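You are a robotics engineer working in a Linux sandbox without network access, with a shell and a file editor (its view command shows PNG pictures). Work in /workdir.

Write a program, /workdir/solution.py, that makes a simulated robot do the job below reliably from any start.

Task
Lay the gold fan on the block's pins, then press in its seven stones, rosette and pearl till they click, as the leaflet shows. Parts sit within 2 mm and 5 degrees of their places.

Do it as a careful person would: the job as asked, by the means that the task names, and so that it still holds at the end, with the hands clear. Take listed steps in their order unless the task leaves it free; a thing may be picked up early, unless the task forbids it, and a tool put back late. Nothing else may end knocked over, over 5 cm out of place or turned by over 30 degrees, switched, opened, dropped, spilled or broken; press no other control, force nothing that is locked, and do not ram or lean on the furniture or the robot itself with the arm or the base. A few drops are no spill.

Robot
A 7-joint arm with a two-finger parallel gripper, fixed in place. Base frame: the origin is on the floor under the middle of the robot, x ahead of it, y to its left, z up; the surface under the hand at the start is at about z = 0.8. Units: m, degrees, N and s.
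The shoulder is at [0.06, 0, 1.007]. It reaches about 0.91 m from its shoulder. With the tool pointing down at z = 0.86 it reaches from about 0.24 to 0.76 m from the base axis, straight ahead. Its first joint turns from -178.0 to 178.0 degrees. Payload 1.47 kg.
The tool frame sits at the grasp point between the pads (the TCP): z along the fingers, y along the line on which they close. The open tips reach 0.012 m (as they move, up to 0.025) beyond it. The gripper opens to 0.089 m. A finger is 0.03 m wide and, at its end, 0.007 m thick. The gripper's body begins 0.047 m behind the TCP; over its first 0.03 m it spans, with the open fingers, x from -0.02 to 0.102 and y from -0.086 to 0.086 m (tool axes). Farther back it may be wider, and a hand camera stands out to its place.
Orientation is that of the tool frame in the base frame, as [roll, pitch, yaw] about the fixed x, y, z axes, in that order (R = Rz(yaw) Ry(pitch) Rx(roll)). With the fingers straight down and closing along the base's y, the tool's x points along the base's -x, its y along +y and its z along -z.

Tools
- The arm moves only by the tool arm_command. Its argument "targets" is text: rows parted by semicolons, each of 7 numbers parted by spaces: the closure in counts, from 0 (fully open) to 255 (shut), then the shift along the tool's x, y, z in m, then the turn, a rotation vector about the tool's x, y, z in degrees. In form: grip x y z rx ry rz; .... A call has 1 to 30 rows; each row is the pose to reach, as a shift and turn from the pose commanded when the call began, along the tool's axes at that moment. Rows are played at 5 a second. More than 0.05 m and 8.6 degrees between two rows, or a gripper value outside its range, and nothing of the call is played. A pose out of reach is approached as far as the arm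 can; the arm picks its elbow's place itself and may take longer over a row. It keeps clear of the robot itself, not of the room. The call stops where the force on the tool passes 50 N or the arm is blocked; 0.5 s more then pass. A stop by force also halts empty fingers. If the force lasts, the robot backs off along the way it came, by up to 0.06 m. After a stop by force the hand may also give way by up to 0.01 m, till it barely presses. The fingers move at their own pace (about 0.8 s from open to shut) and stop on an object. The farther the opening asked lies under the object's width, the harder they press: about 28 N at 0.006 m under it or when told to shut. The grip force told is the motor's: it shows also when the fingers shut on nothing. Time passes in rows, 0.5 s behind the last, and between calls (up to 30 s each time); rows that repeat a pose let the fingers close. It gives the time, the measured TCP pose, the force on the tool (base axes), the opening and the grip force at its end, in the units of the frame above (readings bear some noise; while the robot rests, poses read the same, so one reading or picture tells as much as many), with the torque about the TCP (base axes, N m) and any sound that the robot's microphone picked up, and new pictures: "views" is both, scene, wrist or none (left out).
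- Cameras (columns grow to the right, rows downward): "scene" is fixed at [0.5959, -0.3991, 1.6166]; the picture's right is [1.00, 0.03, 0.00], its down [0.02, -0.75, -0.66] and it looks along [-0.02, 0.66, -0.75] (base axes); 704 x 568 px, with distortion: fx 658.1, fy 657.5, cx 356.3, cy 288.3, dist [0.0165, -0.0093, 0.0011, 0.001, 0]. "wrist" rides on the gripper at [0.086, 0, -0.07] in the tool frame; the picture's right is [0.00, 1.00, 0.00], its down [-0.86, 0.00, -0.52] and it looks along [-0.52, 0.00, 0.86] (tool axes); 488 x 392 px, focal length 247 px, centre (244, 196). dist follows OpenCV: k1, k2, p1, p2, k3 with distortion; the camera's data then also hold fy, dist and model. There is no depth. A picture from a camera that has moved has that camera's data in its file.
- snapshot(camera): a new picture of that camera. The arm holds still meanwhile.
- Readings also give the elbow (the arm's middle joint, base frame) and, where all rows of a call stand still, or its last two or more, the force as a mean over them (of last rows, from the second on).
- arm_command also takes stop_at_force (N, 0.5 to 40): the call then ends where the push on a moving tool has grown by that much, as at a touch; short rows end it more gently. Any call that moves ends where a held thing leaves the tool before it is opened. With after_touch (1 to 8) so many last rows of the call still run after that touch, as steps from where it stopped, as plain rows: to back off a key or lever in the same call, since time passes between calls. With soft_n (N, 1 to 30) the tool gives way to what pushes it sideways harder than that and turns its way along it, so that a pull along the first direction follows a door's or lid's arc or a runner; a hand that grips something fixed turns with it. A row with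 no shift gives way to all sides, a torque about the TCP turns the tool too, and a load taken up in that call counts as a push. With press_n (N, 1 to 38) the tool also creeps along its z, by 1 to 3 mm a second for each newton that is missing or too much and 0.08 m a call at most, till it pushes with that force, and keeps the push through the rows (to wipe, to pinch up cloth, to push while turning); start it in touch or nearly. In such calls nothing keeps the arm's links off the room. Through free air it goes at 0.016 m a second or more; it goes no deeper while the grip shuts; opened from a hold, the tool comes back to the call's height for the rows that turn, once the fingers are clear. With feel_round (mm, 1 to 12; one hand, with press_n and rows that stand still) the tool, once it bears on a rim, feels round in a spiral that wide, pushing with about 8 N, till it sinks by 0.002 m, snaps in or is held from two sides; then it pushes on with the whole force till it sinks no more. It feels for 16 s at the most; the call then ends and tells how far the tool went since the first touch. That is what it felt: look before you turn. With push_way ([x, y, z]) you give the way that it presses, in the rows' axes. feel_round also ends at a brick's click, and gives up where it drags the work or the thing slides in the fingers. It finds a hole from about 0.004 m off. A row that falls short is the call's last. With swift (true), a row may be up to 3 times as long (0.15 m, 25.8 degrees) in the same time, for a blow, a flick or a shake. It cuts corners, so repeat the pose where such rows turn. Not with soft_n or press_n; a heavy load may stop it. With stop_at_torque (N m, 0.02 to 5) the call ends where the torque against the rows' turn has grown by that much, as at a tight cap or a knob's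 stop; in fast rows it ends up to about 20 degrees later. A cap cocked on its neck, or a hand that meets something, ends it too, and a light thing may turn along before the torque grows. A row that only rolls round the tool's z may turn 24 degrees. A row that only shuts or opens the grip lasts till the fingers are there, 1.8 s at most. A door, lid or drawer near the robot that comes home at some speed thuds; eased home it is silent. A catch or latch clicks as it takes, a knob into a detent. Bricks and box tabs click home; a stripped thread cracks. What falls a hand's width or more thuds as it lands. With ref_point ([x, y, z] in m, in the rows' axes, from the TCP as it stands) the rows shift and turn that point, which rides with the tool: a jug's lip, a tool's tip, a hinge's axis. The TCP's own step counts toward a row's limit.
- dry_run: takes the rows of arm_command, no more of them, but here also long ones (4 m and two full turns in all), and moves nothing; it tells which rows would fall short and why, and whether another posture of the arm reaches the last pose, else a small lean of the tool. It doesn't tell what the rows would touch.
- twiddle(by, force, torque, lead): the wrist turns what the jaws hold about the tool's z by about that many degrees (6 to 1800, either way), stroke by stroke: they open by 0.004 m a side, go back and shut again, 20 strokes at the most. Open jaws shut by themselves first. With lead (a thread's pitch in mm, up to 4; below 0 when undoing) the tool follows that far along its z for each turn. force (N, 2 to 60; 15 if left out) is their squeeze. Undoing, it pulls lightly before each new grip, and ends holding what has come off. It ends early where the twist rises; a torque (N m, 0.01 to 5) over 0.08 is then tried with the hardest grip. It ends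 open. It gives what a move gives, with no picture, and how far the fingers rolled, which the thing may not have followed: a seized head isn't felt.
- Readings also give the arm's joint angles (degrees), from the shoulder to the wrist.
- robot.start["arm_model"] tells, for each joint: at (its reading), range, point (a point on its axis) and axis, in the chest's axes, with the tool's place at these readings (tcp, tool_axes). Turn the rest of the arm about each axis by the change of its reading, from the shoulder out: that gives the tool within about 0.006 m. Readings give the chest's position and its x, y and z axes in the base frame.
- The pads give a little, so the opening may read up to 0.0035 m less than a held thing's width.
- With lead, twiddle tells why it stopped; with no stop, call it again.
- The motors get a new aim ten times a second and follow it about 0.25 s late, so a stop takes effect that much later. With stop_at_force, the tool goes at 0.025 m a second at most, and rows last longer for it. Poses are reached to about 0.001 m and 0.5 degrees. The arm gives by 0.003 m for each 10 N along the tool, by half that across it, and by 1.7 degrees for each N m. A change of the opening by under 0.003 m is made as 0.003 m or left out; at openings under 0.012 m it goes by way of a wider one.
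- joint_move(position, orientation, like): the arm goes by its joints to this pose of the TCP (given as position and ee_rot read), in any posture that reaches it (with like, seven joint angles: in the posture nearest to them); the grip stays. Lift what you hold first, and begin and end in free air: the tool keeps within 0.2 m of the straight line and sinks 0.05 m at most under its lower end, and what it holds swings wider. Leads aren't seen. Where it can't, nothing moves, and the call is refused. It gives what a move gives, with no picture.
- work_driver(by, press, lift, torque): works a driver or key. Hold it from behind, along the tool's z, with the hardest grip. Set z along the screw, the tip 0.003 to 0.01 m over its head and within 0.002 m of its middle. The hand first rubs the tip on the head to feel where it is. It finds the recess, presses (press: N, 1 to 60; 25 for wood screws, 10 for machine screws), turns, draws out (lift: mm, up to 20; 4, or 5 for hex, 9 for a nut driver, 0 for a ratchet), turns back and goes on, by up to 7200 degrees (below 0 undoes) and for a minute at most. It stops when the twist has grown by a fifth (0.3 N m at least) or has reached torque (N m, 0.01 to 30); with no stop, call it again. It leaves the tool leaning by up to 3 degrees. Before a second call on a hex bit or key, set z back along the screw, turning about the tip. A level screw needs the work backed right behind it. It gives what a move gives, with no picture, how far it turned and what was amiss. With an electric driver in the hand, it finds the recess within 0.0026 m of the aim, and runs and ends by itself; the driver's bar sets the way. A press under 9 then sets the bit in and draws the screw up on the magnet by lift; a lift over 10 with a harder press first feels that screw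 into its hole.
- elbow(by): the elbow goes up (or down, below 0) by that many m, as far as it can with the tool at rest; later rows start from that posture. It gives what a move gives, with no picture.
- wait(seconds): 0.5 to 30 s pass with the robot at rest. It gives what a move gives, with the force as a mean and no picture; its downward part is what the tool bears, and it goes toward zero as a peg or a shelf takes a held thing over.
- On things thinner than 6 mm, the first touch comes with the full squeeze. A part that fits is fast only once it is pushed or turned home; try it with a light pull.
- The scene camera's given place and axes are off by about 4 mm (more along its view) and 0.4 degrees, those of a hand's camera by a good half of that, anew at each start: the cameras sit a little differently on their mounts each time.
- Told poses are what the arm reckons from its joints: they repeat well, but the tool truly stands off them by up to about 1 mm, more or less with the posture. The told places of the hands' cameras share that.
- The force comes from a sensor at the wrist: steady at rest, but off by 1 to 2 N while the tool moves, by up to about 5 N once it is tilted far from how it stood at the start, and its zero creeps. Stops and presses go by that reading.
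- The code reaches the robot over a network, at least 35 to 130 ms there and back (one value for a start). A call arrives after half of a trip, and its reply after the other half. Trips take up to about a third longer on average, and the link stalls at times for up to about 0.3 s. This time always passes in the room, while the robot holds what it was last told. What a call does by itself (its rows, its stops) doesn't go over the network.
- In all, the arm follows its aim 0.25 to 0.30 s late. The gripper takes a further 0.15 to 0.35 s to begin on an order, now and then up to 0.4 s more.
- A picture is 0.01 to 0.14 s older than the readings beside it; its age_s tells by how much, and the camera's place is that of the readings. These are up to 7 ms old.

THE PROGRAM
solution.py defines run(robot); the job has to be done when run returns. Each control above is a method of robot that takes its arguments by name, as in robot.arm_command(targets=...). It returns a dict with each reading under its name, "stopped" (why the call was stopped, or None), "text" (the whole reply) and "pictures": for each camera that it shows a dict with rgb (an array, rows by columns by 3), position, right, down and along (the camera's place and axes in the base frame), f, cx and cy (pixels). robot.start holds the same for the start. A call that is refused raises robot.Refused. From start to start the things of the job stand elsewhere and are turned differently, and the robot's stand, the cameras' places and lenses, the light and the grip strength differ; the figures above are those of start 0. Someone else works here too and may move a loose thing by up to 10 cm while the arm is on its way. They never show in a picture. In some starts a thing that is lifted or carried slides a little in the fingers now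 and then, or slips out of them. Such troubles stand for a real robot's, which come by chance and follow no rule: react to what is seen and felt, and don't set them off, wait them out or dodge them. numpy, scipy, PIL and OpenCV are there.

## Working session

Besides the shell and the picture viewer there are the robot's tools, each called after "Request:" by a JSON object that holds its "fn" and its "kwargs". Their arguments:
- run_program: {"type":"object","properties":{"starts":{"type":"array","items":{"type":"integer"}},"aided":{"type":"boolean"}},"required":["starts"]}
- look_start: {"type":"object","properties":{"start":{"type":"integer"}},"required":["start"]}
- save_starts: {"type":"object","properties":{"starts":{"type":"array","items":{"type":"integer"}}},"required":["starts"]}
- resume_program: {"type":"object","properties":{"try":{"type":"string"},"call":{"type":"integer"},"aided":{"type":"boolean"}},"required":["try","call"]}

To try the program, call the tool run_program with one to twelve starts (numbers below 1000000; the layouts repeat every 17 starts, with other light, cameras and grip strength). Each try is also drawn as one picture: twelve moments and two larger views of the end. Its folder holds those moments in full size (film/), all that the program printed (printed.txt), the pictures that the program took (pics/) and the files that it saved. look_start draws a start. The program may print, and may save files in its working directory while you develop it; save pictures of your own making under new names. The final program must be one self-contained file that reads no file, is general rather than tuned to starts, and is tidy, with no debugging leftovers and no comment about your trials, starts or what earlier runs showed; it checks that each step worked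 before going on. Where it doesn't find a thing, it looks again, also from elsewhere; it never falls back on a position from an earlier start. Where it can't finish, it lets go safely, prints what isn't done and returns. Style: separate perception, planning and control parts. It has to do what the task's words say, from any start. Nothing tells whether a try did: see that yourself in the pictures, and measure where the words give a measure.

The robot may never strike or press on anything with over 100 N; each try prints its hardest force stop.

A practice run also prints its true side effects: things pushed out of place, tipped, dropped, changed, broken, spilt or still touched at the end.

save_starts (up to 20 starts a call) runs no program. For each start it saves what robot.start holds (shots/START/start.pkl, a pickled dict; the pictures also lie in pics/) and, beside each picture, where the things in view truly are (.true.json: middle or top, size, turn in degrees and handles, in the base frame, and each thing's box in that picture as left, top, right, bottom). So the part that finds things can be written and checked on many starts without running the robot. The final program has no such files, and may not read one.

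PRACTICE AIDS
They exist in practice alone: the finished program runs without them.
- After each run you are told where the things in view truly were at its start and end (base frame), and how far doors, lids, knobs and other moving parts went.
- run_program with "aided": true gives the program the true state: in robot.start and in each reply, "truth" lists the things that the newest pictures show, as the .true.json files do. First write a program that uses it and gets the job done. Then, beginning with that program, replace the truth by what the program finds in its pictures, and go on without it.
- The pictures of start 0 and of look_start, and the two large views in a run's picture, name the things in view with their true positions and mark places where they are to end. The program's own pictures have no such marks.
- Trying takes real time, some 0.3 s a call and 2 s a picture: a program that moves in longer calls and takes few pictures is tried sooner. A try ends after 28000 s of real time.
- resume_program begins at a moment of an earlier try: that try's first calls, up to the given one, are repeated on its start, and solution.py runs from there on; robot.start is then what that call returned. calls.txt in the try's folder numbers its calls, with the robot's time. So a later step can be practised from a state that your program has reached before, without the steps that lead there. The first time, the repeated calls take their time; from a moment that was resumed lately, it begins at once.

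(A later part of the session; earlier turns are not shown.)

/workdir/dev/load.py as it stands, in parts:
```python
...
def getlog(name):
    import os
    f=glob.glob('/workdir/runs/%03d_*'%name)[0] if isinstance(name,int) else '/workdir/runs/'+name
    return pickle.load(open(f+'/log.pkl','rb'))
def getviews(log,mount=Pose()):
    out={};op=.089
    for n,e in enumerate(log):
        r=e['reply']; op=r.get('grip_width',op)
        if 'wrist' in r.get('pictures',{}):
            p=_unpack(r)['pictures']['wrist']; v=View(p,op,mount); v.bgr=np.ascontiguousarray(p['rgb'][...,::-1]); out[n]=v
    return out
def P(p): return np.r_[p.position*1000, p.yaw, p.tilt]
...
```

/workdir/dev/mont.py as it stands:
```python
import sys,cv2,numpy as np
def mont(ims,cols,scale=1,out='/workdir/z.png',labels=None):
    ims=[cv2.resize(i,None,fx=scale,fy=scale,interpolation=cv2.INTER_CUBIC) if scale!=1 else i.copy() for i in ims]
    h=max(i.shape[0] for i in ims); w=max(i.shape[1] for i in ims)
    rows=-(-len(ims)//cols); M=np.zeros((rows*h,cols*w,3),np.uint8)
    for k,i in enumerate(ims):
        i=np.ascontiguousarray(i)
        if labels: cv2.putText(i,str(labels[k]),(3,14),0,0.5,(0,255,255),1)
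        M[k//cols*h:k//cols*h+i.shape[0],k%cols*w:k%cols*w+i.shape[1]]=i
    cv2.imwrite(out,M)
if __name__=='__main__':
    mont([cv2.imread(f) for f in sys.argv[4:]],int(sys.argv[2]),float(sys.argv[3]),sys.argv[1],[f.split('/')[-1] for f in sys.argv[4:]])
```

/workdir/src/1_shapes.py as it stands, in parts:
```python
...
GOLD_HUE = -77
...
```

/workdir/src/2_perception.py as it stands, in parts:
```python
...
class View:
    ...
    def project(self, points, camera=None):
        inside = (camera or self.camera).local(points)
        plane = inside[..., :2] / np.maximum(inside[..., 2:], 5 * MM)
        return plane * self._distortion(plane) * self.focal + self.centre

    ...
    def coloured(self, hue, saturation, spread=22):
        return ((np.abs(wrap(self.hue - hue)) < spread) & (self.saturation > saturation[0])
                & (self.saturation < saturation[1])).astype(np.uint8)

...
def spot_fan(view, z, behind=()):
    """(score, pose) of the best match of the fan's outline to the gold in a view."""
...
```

Request:
{"fn": "run_program", "kwargs": {"starts": [30,21,34]}}

```text
start 30: the program ran to its end; ended at 74 s after 39 calls; force stops 0; side effects: none; picture: runs/022_start30/film.png
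truly, at the start (base frame, m): fan setting middle [0.341, 0.481, 0.807], turned 173.0 degrees; green stone middle [0.519, 0.316, 0.81], turned -95.0 degrees; blue stone middle [0.408, 0.302, 0.807], turned 157.0 degrees; purple stone middle [0.553, 0.286, 0.811], turned -14.0 degrees; red stone middle [0.698, 0.139, 0.808], turned -112.0 degrees; purple stone middle [0.632, 0.139, 0.808], turned 156.0 degrees; blue stone middle [0.657, 0.223, 0.807], turned 49.0 degrees; green stone middle [0.452, 0.367, 0.81], turned -113.0 degrees; rosette middle [0.522, 0.209, 0.806], turned -122.0 degrees; pearl middle [0.404, 0.36, 0.808], turned 176.0 degrees
truly, at the end (base frame, m): fan setting middle [0.341, 0.482, 0.807], turned 173.0 degrees; green stone middle [0.519, 0.316, 0.81], turned -95.0 degrees; blue stone middle [0.408, 0.302, 0.807], turned 157.0 degrees; purple stone middle [0.553, 0.286, 0.811], turned -14.0 degrees; red stone middle [0.698, 0.139, 0.808], turned -112.0 degrees; purple stone middle [0.632, 0.139, 0.808], turned 156.0 degrees; blue stone middle [0.657, 0.223, 0.807], turned 49.0 degrees; green stone middle [0.452, 0.367, 0.81], turned -113.0 degrees; rosette middle [0.522, 0.209, 0.806], turned -122.0 degrees; pearl middle [0.404, 0.36, 0.808], turned 176.0 degrees; leaflet middle [0.709, 0.407, 0.933], turned -46.0 degrees; pouring funnel middle [0.103, 0.812, 0.893], turned -45.0 degrees; clamp nut middle [0.17, 0.856, 0.877], turned -45.0 degrees
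truly, parts that move: left low cupboard door turns from 0 (shut) to 108 (open) degrees: 0 at the start, 0 to 0 on the way, 0 at the end
Trouble: there is no room for the hand.
Trouble: there is no room for the hand.
Trouble: there is no room for the hand.
Trouble: there is no room for the hand.
Trouble: there is no room for the hand.
Trouble: there is no room for the hand.
Trouble: there is no room for the hand.
Trouble: there is no room for the hand.
Trouble: there is no room for the hand.
Trouble: there is no room for the hand.
Not done: fan, red stone, purple stone, purple stone, blue stone, blue stone, green stone, green stone, rosette, pearl.

start 21: the program ran to its end; ended at 477 s after 246 calls; force stops 0; side effects: none; picture: runs/022_start21/film.png
truly, at the start (base frame, m): fan setting middle [0.354, 0.511, 0.807], turned -51.0 degrees; green stone middle [0.588, 0.361, 0.807], turned -162.0 degrees; blue stone middle [0.493, 0.422, 0.807], turned 131.0 degrees; purple stone middle [0.528, 0.392, 0.811], turned -87.0 degrees; red stone middle [0.414, 0.351, 0.808], turned -105.0 degrees; purple stone middle [0.576, 0.288, 0.811], turned 138.0 degrees; blue stone middle [0.317, 0.411, 0.807], turned 125.0 degrees; green stone middle [0.5, 0.224, 0.807], turned 129.0 degrees; rosette middle [0.554, 0.184, 0.806], turned 93.0 degrees; pearl middle [0.724, 0.219, 0.807], turned 163.0 degrees; pouring funnel middle [0.138, 0.777, 0.893], turned -45.0 degrees
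truly, at the end (base frame, m): fan setting middle [0.377, 0.51, 0.819], turned -48.0 degrees; green stone middle [0.588, 0.361, 0.807], turned -162.0 degrees; blue stone middle [0.493, 0.422, 0.807], turned 131.0 degrees; purple stone middle [0.528, 0.392, 0.811], turned -87.0 degrees; red stone middle [0.414, 0.351, 0.808], turned -105.0 degrees; purple stone middle [0.576, 0.288, 0.811], turned 138.0 degrees; blue stone middle [0.317, 0.411, 0.807], turned 125.0 degrees; green stone middle [0.5, 0.224, 0.807], turned 129.0 degrees; rosette middle [0.554, 0.184, 0.806], turned 93.0 degrees; pearl middle [0.724, 0.219, 0.807], turned 163.0 degrees; leaflet middle [0.759, 0.37, 0.933], turned -45.0 degrees; pouring funnel middle [0.138, 0.777, 0.893], turned -45.0 degrees
truly, parts that move: left low cupboard door turns from 0 (shut) to 108 (open) degrees: 0 at the start, 0 to 0 on the way, 0 at the end
Trouble: the arm stopped in row 8: the held thing left the tool.
Trouble: no fan is to be seen.
Trouble: no fan is to be seen.
Trouble: the fan is not where it was.
Trouble: the fan is not where it was.
Trouble: no fan is to be seen.
Trouble: the fan is not where it was.
Trouble: the fan is not where it was.
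Trouble: the fan is not where it was.
Trouble: the fan is not where it was.
Not done: fan, red stone, purple stone, purple stone, blue stone, blue stone, green stone, green stone, rosette, pearl.

start 34: the program ran to its end; ended at 754 s after 535 calls; force stops 0; side effects: none; picture: runs/022_start34/film.png
truly, at the start (base frame, m): fan setting middle [0.453, 0.337, 0.807], turned 142.0 degrees; green stone middle [0.533, 0.274, 0.807], turned 145.0 degrees; blue stone middle [0.71, 0.008, 0.809], turned 30.0 degrees; purple stone middle [0.526, 0.164, 0.808], turned 24.0 degrees; red stone middle [0.547, 0.24, 0.808], turned 131.0 degrees; purple stone middle [0.668, 0.07, 0.811], turned 106.0 degrees; blue stone middle [0.702, 0.145, 0.81], turned 46.0 degrees; green stone middle [0.734, -0.03, 0.807], turned -108.0 degrees; rosette middle [0.727, 0.081, 0.809], turned 105.0 degrees; pearl middle [0.663, 0.16, 0.81], turned -28.0 degrees; pouring funnel middle [0.209, 0.636, 0.893], turned -45.0 degrees; clamp nut middle [0.276, 0.679, 0.877], turned -45.0 degrees; mould table middle [0.067, 0.619, 0.907], turned -45.0 degrees
truly, at the end (base frame, m): fan setting middle [0.463, 0.306, 0.807], turned -45.0 degrees; green stone middle [0.533, 0.274, 0.807], turned 145.0 degrees; blue stone middle [0.71, 0.008, 0.809], turned 30.0 degrees; purple stone middle [0.526, 0.164, 0.808], turned 24.0 degrees; red stone middle [0.547, 0.24, 0.808], turned 131.0 degrees; purple stone middle [0.668, 0.07, 0.811], turned 106.0 degrees; blue stone middle [0.702, 0.145, 0.81], turned 46.0 degrees; green stone middle [0.734, -0.03, 0.807], turned -108.0 degrees; rosette middle [0.727, 0.081, 0.809], turned 105.0 degrees; pearl middle [0.663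, 0.16, 0.81], turned -28.0 degrees; leaflet middle [0.83, 0.229, 0.933], turned -45.0 degrees; clamp nut middle [0.276, 0.679, 0.877], turned -45.0 degrees
truly, parts that move: left low cupboard door turns from 0 (shut) to 108 (open) degrees: 0 at the start, 0 to 0 on the way, 0 at the end
Trouble: the fan could not be taken up well.
Trouble: the fan could not be taken up well.
Trouble: the arm stopped in row 5: the held thing left the tool.
Trouble: the arm stopped in row 4: the held thing left the tool.
Trouble: the fan could not be taken up well.
Trouble: the fan could not be taken up well.
Trouble: the fan could not be taken up well.
Trouble: the fan could not be taken up well.
Trouble: the fan could not be taken up well.
Trouble: the fan does not go over the pins.
Not done: fan, red stone, purple stone, purple stone, blue stone, blue stone, green stone, green stone, rosette, pearl.
```

```bash
cd /workdir; for s in 30 21 34; do echo == $s; cut -c1-200 runs/022_start$s/dbg.txt | head -40; done
```

```text
== 30
[13] mount [ 0.47 -0.62  4.57] 0.26 [1.0, 1.0, 1.0] [342.88 505.28 800.   173.21   0.11]
[15] block [454.28 582.07 820.   134.96   0.  ] 0.92 440
[15] leaflet [309.15   7.96 -20.  ] mat [249.9  -78.66 -17.  ] [('fan', 1.0), ('blu', np.float64(1.4)), ('gre', np.float64(1.6)), ('gre', np.float64(0.9)), ('pea', np.float64(1.2)), ('pur', np.float64
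[18] fan 1 [342.76 505.46 800.   173.22   0.34] 0.99 277 level 800.0
[20] fan 2 [342.8  505.5  800.   173.24   0.57] 0.98 517 level 800.0
[20] grasp [342.83 505.58 831.6   -6.76 180.  ] 28.0 False [ 0.   0.  23.3]
[25] spot None 0.43
[25] trouble there is no room for the hand
[26] spot None 0.43
[26] trouble there is no room for the hand
[27] spot None 0.43
[27] trouble there is no room for the hand
[28] spot None 0.43
[28] trouble there is no room for the hand
[29] spot None 0.43
[29] trouble there is no room for the hand
[30] spot None 0.43
[30] trouble there is no room for the hand
[31] spot None 0.43
[31] trouble there is no room for the hand
[32] spot None 0.43
[32] trouble there is no room for the hand
[33] spot None 0.43
[33] trouble there is no room for the hand
[34] spot None 0.43
[34] trouble there is no room for the hand
== 21
[13] mount [-0.08 -0.22 -0.13] 0.82 [0.99, 0.88, 0.98] [335.79 496.08 800.   -51.24   0.31]
[15] block [490.86 546.77 820.   135.15   0.  ] 0.82 366
[15] leaflet [323.43  17.46 -20.  ] mat [247.66 -82.   -17.  ] [('fan', 1.0), ('red', np.float64(1.5)), ('pur', 2.0), ('pur', np.float64(1.4)), ('blu', np.float64(1.6)), ('blu', np.float64(1.6)), ('gr
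[19] fan 1 [335.56 495.72 800.   -51.11   0.55] 0.97 251 level 800.0
[21] fan 2 [335.59 496.34 800.   -51.42   1.39] 0.78 377 level 800.0
[21] grasp [335.79 496.37 830.6  128.58 180.  ] 28.0 True [ 0.   0.  22.3]
[27] trouble the arm stopped in row 8: the held thing left the tool
[50] trouble no fan is to be seen
[72] trouble no fan is to be seen
[98] trouble the fan is not where it was
[123] trouble the fan is not where it was
[144] trouble no fan is to be seen
[170] trouble the fan is not where it was
[195] trouble the fan is not where it was
[220] trouble the fan is not where it was
[245] trouble the fan is not where it was
== 34
[13] mount [-0.9  -0.29 -1.21] 0.34 [1.0, 1.0, 0.99] [467.47 356.21 800.   142.11   0.44]
[15] block [561.42 404.85 820.   134.96   0.  ] 0.87 406
[15] leaflet [328.41  20.84 -20.  ] mat [249.35 -77.72 -17.  ] [('fan', 1.0), ('red', np.float64(1.6)), ('pur', np.float64(1.2)), ('gre', np.float64(1.2)), ('pea', 2.0), ('pur', np.float64(1.2)), ('bl
[18] fan 1 [467.5  356.09 800.   142.11   0.6 ] 1.0 238 level 800.0
[20] fan 2 [467.49 356.12 800.   142.17   0.62] 0.97 352 level 800.0
[20] grasp [467.5  356.21 831.6   42.17 180.  ] 28.0 False [ 0.   0.  23.3]
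[25] spot [452.08 338.01 832.43  41.8  180.  ] 0.57
[32] fan 1 [452.28 337.64 800.   142.21   0.58] 0.98 249 level 800.0
[34] fan 2 [452.33 337.89 800.   142.16   0.41] 0.92 441 level 800.0
[34] grasp [452.36 337.94 831.6  -37.84 180.  ] 28.0 False [ 0.   0.  23.3]
[39] spot [451.66 337.63 831.77 -38.   180.  ] 0.68
[46] fan 1 [451.96 337.26 800.   142.27   0.51] 0.99 249 level 800.0
[48] fan 2 [451.93 337.42 800.   142.28   0.43] 0.97 457 level 800.0
[48] grasp [451.94 337.48 831.6  -37.72 180.  ] 28.0 False [ 0.   0.  23.3]
[53] spot [452.01 337.35 832.15 -37.9  180.  ] 0.33
[60] fan 1 [451.1  337.3  800.   142.25   0.46] 0.99 266 level 800.0
[62] fan 2 [451.04 337.35 800.   142.28   0.45] 0.97 474 level 800.0
[62] grasp [451.03 337.41 831.6  -37.72 180.  ] 28.0 False [ 0.   0.  23.3]
[67] spot [451.92 337.43 832.46 -37.5  180.  ] 0.43
[71] trouble the fan could not be taken up well
[76] fan 1 [451.68 336.89 800.   142.26   0.34] 0.98 247 level 800.0
[78] fan 2 [451.64 336.98 800.   142.26   0.45] 0.98 471 level 800.0
[78] grasp [451.65 337.05 831.6  -37.74 180.  ] 28.0 False [ 0.   0.  23.3]
[83] spot [452.17 337.24 832.01 -37.8  180.  ] 0.09
[90] fan 1 [451.69 337.5  800.   142.25   0.4 ] 0.98 253 level 800.0
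[92] fan 2 [451.73 337.77 800.   142.25   0.56] 0.92 445 level 800.0
[92] grasp [451.79 337.82 831.6  -37.75 180.  ] 28.0 False [ 0.   0.  23.3]
[97] spot [451.53 337.73 832.56 -37.8  180.  ] 0.58
[104] fan 1 [451.44 337.57 800.   142.23   0.44] 0.98 246 level 800.0
[106] fan 2 [451.3  337.63 800.   142.19   0.46] 0.94 445 level 800.0
[106] grasp [451.28 337.69 831.6  -37.81 180.  ] 28.0 False [ 0.   0.  23.3]
[111] spot [451.49 337.76 832.38 -37.8  179.  ] 0.52
[118] fan 1 [451.97 337.45 800.   142.12   0.5 ] 0.98 247 level 800.0
[120] fan 2 [451.97 337.36 800.   142.12   0.55] 0.97 460 level 800.0
[120] grasp [451.94 337.44 831.6  -37.88 180.  ] 28.0 False [ 0.   0.  23.3]
[125] spot [452.22 337.2  832.22 -37.8  179.  ] 0.58
[129] trouble the fan could not be taken up well
[134] fan 1 [452.33 337.66 800.   142.12   0.5 ] 0.98 252 level 800.0
[136] fan 2 [452.29 337.7  800.   142.13   0.56] 0.97 461 level 800.0
[136] grasp [452.28 337.78 831.6  -37.87 180.  ] 28.0 False [ 0.   0.  23.3]
```

```bash
cd /workdir; cat dev/replay.py; tail -32 runs/022_start34/dbg.txt | cut -c1-200
```

```text
"""replay.py run_folder [job.py] : offline replay of a recorded run through the current code"""
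import sys,glob
sys.path.insert(0,'/workdir/dev')
src=''.join(open(f).read() for f in sorted(glob.glob('/workdir/src/[1-9]_*.py')))
if len(sys.argv)>2: src+=open(sys.argv[2]).read()
src+='\n_RESUME=(%r,10**9)\n'%(glob.glob('/workdir/runs/%s*'%sys.argv[1])[0]+'/log.pkl')+open('/workdir/dev/harness.py').read()
open('/tmp/replayed.py','w').write(src)
exec(compile(src,'/tmp/replayed.py','exec'))
try: run(None)
except SystemExit as e: print(e)
[428] grasp [452.1  337.95 831.6  -37.96 180.  ] 28.0 False [ 0.   0.  23.3]
[433] spot [452.09 337.3  831.54 -37.5  180.  ] 0.4
[437] trouble the fan could not be taken up well
[442] fan 1 [451.81 337.08 800.   142.07   0.44] 0.98 246 level 800.0
[444] fan 2 [451.83 337.3  800.   142.06   0.5 ] 0.97 461 level 800.0
[444] grasp [451.87 337.36 831.6  -37.94 180.  ] 28.0 False [ 0.   0.  23.3]
[449] spot [451.27 337.94 832.56 -38.   180.  ] 0.26
[456] fan 1 [452.58 337.25 800.   142.17   0.53] 0.99 246 level 800.0
[458] fan 2 [452.64 337.16 800.   142.09   0.63] 0.99 460 level 800.0
[458] grasp [452.65 337.25 831.6  -37.91 180.  ] 28.0 False [ 0.   0.  23.3]
[463] spot [451.39 337.84 831.91 -38.   180.  ] 0.69
[470] fan 1 [451.97 337.5  800.   142.07   0.53] 0.98 246 level 800.0
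[472] fan 2 [451.94 337.58 800.   142.11   0.51] 0.98 462 level 800.0
[472] grasp [451.94 337.65 831.6  -37.89 180.  ] 28.0 False [ 0.   0.  23.3]
[477] spot [451.63 337.66 832.61 -37.9  179.  ] 0.68
[484] fan 1 [452.07 337.06 800.   142.15   0.52] 0.99 247 level 800.0
[486] fan 2 [452.1  337.06 800.   142.2    0.49] 0.95 448 level 800.0
[486] grasp [452.11 337.12 831.6  -37.8  180.  ] 28.0 False [ 0.   0.  23.3]
[491] spot [451.79 337.53 831.58 -37.7  180.  ] 0.79
[495] trouble the fan could not be taken up well
[500] fan 1 [451.63 337.89 800.   142.15   0.4 ] 0.98 248 level 800.0
[502] fan 2 [451.7  337.94 800.   142.16   0.59] 0.98 462 level 800.0
[502] grasp [451.72 338.02 831.6  -37.84 180.  ] 28.0 False [ 0.   0.  23.3]
[507] spot [451.7  337.6  831.38 -37.7  180.  ] 0.71
[514] fan 1 [452.17 338.08 800.   142.09   0.6 ] 0.98 250 level 800.0
[516] fan 2 [452.07 338.42 800.   142.07   2.26] 0.81 374 level 800.0
[516] grasp [452.15 338.74 830.59 -37.93 180.  ] 28.0 True [ 0.   0.  22.3]
[525] held [-0.05  0.28 31.19] -> [ 0.26 -0.11 30.22] 2.01 0.93 191
[527] fan high 3.28
[528] spot [444.94 288.88 830.62 135.4  179.  ] 0.36
[534] block [561.36 405.2  820.   135.03   0.  ] 0.79 333
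[534] trouble the fan does not go over the pins
```

```bash
cd /workdir; cat > /tmp/a.py <<'EOF'
exec(open('/workdir/dev/load.py').read())
log=getlog('022_start21'); V=getviews(log)
ns=[n for n in V if 19<=n<=100]
print(ns)
for n in ns[3:]:
    v=V[n]; print(n,P(v.tool),[(round(float(s),2),p and P(p)) for s,p in (spot_fan(v,.8),spot_fan(v,.82))])
mont([V[n].bgr for n in ns[:2]+ns[3:13]],cols=4,labels=[str(n) for n in ns[:2]+ns[3:13]])
EOF
python3 /tmp/a.py
```

```text
[19, 21, 25, 31, 34, 37, 39, 41, 44, 46, 48, 50, 53, 56, 59, 61, 63, 66, 68, 70, 72, 75, 78, 81, 83, 85, 88, 90, 92, 94, 98, 100]
31 [436.14 483.96 968.85 145.56 179.96] [(0.67, array([403.87, 532.02, 800.  , 135.  ,   0.  ])), (0.59, array([363.15, 497.25, 820.  , -48.  ,   0.  ]))]
34 [376.16 524.41 968.56 -34.17 179.67] [(0.0, None), (0.0, None)]
37 [ 334.    551.46 1027.99  134.99  179.9 ] [(0.59, array([370.95, 500.27, 800.  , -36.  ,   0.  ])), (0.54, array([361.68, 506.49, 820.  , -39.  ,   0.  ]))]
39 [ 475.67  409.37 1028.76  134.99  179.88] [(0.62, array([1359.47,  373.42,  800.  ,  174.  ,    0.  ])), (0.55, array([1293.55,  379.56,  820.  ,  174.  ,    0.  ]))]
41 [ 631.37  255.04 1029.36  135.09  179.64] [(0.0, None), (0.0, None)]
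44 [652.48 177.01 948.55 -44.55 179.68] [(0.45, array([769.13, 270.5 , 800.  , -45.  ,   0.  ])), (0.36, array([761.6 , 251.72, 820.  , -45.  ,   0.  ]))]
46 [538.   291.03 948.2  -44.74 179.82] [(0.0, None), (0.0, None)]
48 [425.26 403.77 948.11 -45.14 179.55] [(0.0, None), (0.0, None)]
50 [290.44 537.73 949.16 -44.7  179.85] [(0.69, array([365.54, 502.69, 800.  , -45.  ,   0.  ])), (0.58, array([363.68, 496.52, 820.  , -42.  ,   0.  ]))]
53 [435.13 484.63 968.27 145.5  179.95] [(0.46, array([368.4 , 497.86, 800.  ,   0.  ,   0.  ])), (0.0, None)]
56 [377.09 524.99 969.18 -34.11 179.92] [(0.47, array([360.9 , 500.52, 800.  , -42.  ,   0.  ])), (0.0, None)]
59 [ 333.27  550.19 1029.25  135.26  179.71] [(0.0, None), (0.0, None)]
61 [ 475.39  409.2  1029.26  135.22  179.73] [(0.71, array([1375.72,  373.68,  800.  ,  174.  ,    0.  ])), (0.65, array([1308.91,  379.78,  820.  ,  174.  ,    0.  ]))]
63 [ 630.79  253.94 1028.13  135.23  179.74] [(0.0, None), (0.0, None)]
66 [651.56 177.2  949.37 -44.57 179.64] [(0.46, array([771.05, 268.03, 800.  , -45.  ,   0.  ])), (0.36, array([761.62, 251.42, 820.  , -45.  ,   0.  ]))]
68 [538.93 291.26 949.25 -45.15 179.77] [(0.0, None), (0.0, None)]
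70 [424.67 403.2  948.23 -44.66 179.62] [(0.0, None), (0.0, None)]
72 [290.41 538.09 949.37 -44.87 179.83] [(0.68, array([367.21, 503.2 , 800.  , -42.  ,   0.  ])), (0.56, array([361.01, 496.98, 820.  , -24.  ,   0.  ]))]
75 [435.7  484.52 969.23 145.42 179.83] [(0.0, None), (0.0, None)]
78 [376.61 524.78 968.96 -34.17 179.95] [(0.47, array([360.54, 500.37, 800.  , -42.  ,   0.  ])), (0.0, None)]
81 [ 333.39  550.94 1028.52  135.06  179.67] [(0.0, None), (0.0, None)]
83 [ 475.2   409.08 1028.47  135.1   179.89] [(0.61, array([1358.53,  374.1 ,  800.  ,  174.  ,    0.  ])), (0.54, array([1294.71,  382.05,  820.  ,  174.  ,    0.  ]))]
85 [ 631.67  254.21 1028.22  135.1   179.86] [(0.0, None), (0.0, None)]
88 [651.85 177.81 948.26 -44.95 179.82] [(0.45, array([770.47, 269.24, 800.  , -45.  ,   0.  ])), (0.37, array([762.67, 250.36, 820.  , -45.  ,   0.  ]))]
90 [538.63 291.01 948.38 -44.96 179.7 ] [(0.0, None), (0.0, None)]
92 [425.12 403.79 948.67 -44.94 179.7 ] [(0.0, None), (0.0, None)]
94 [289.39 536.92 949.36 -44.87 179.55] [(0.71, array([365.1, 503.6, 800. , -48. ,   0. ])), (0.61, array([363.13, 495.57, 820.  , -42.  ,   0.  ]))]
98 [401.36 501.26 898.31 131.91 179.58] [(0.0, None), (0.0, None)]
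100 [396.73 484.88 968.95 148.53 179.52] [(0.54, array([370.7 , 504.19, 800.  , -36.  ,   0.  ])), (0.0, None)]
```

View /workdir/z.png

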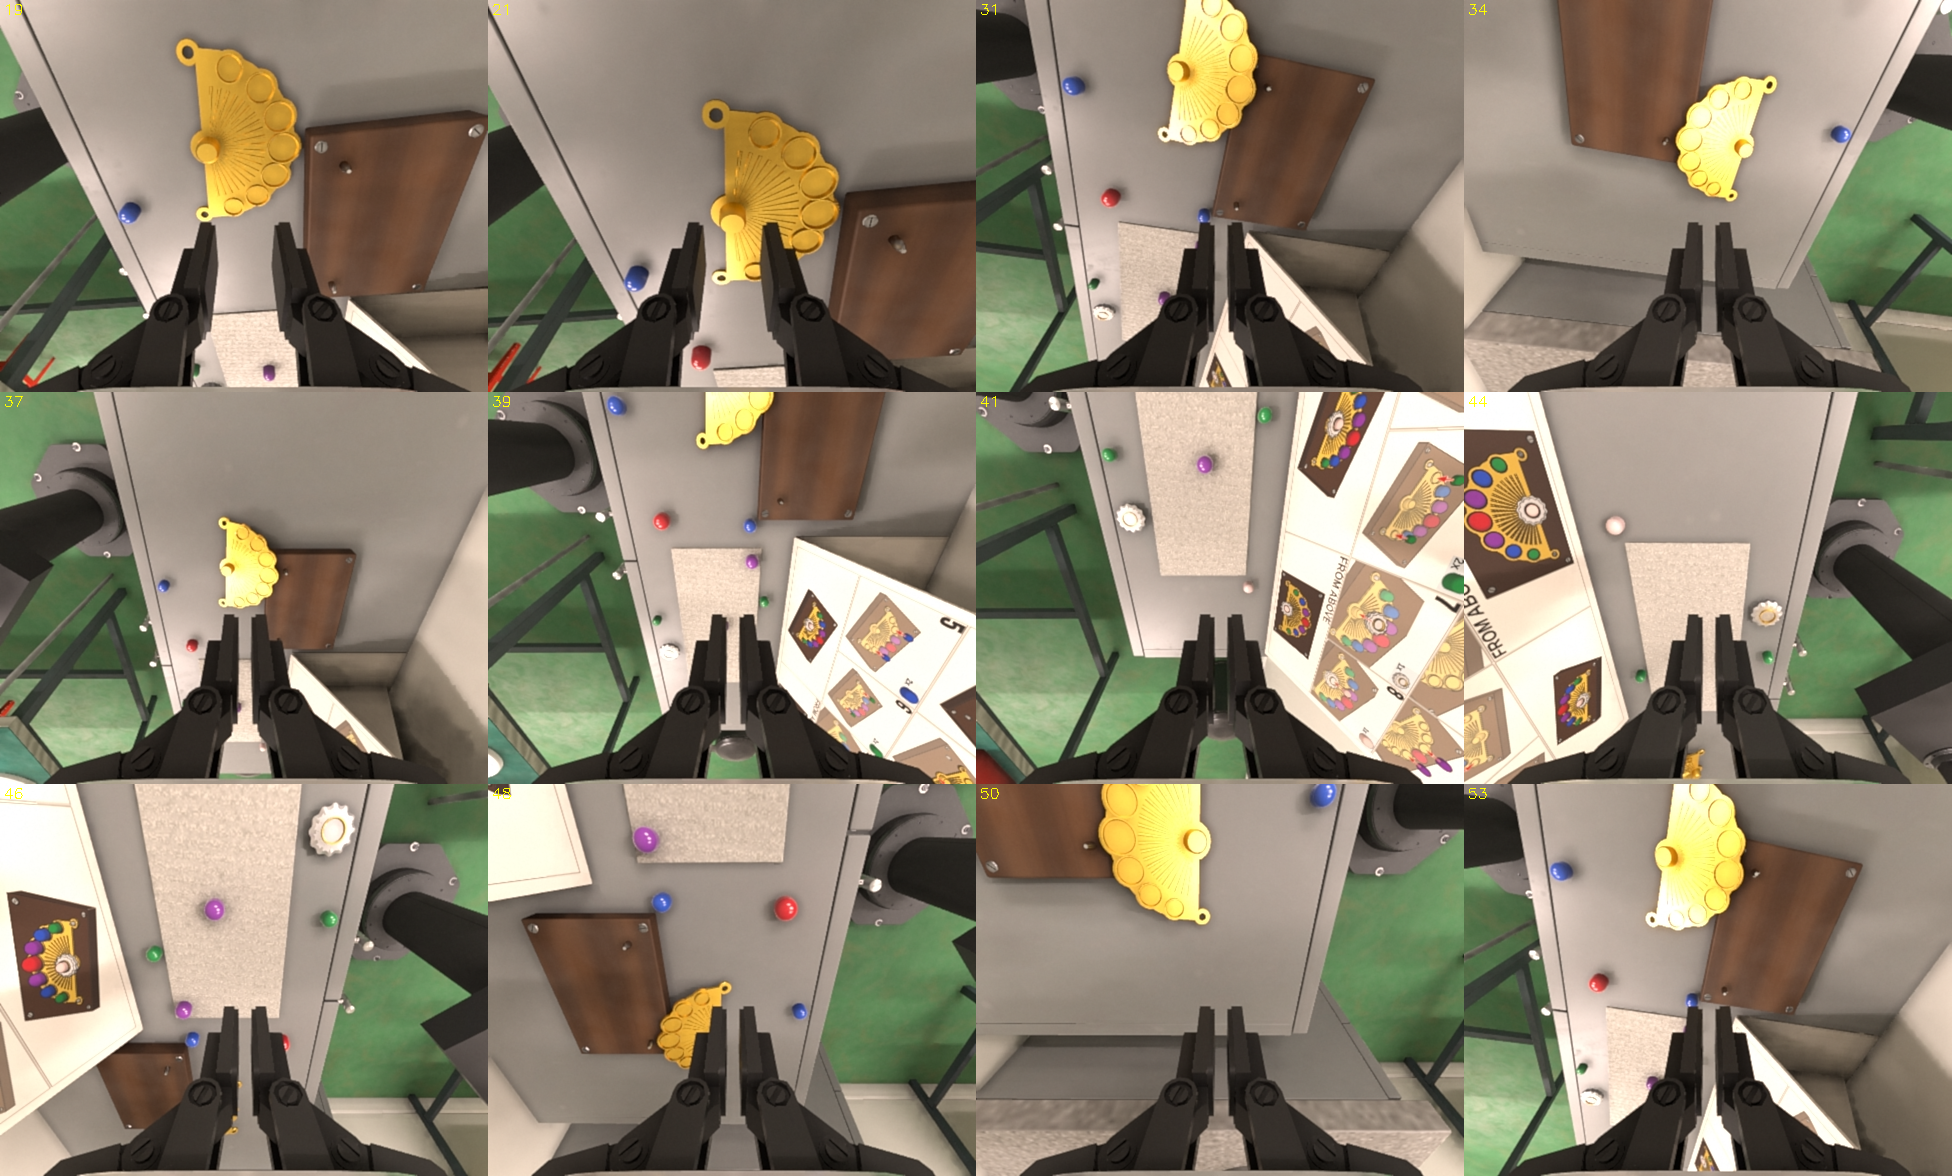

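```bash
cd /workdir; cat > /tmp/a.py <<'EOF'
exec(open('/workdir/dev/load.py').read())
log=getlog('022_start21'); V=getviews(log)
ims=[]
for n in (19,31,34,37,53,59,98,100):
    v=V[n]; c=v.project(np.array([.377,.51,.815])); x,y=c.astype(int)
    y=max(y,20); sl=np.s_[y-20:y+20,x-8:x+14]
    print(n,np.percentile(v.hue[sl],[5,50,95]),np.percentile(v.saturation[sl],[5,50,95]),np.percentile(v.light[sl],[5,50,95]),v.bgr[y,x])
    m1=v.coloured(GOLD_HUE,(.35,9)); m2=v.coloured(-85,(.2,9),30)
    ims+= [v.bgr,np.dstack([m1*255,m2*255,m2*255])]
mont(ims,cols=4)
EOF
python3 /tmp/a.py
```

```text
19 [-78.3  -77.59 -72.8 ] [0.61 0.92 1.13] [102.91 145.14 163.37] [ 61 173 228]
31 [-91.69 -88.78 -84.96] [0.63 0.71 0.79] [182.79 193.51 202.05] [ 99 228 254]
34 [-129.92 -111.47 -100.6 ] [0.13 0.22 0.43] [218.91 232.32 241.04] [191 255 255]
37 [-118.55 -100.07  -90.47] [0.16 0.44 0.78] [195.   218.64 236.95] [152 254 254]
53 [-99.88 -97.87 -96.31] [0.48 0.6  0.69] [205.76 211.62 217.65] [128 255 255]
59 [-131.13 -106.75  -98.24] [0.12 0.27 0.53] [214.23 229.07 240.63] [196 255 255]
98 [136.33 143.   161.13] [0.09 0.1  0.12] [247.73 253.46 254.93] [251 255 255]
100 [-143.93 -104.51  -98.32] [0.1  0.33 0.56] [213.43 226.12 243.13] [196 255 255]
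```

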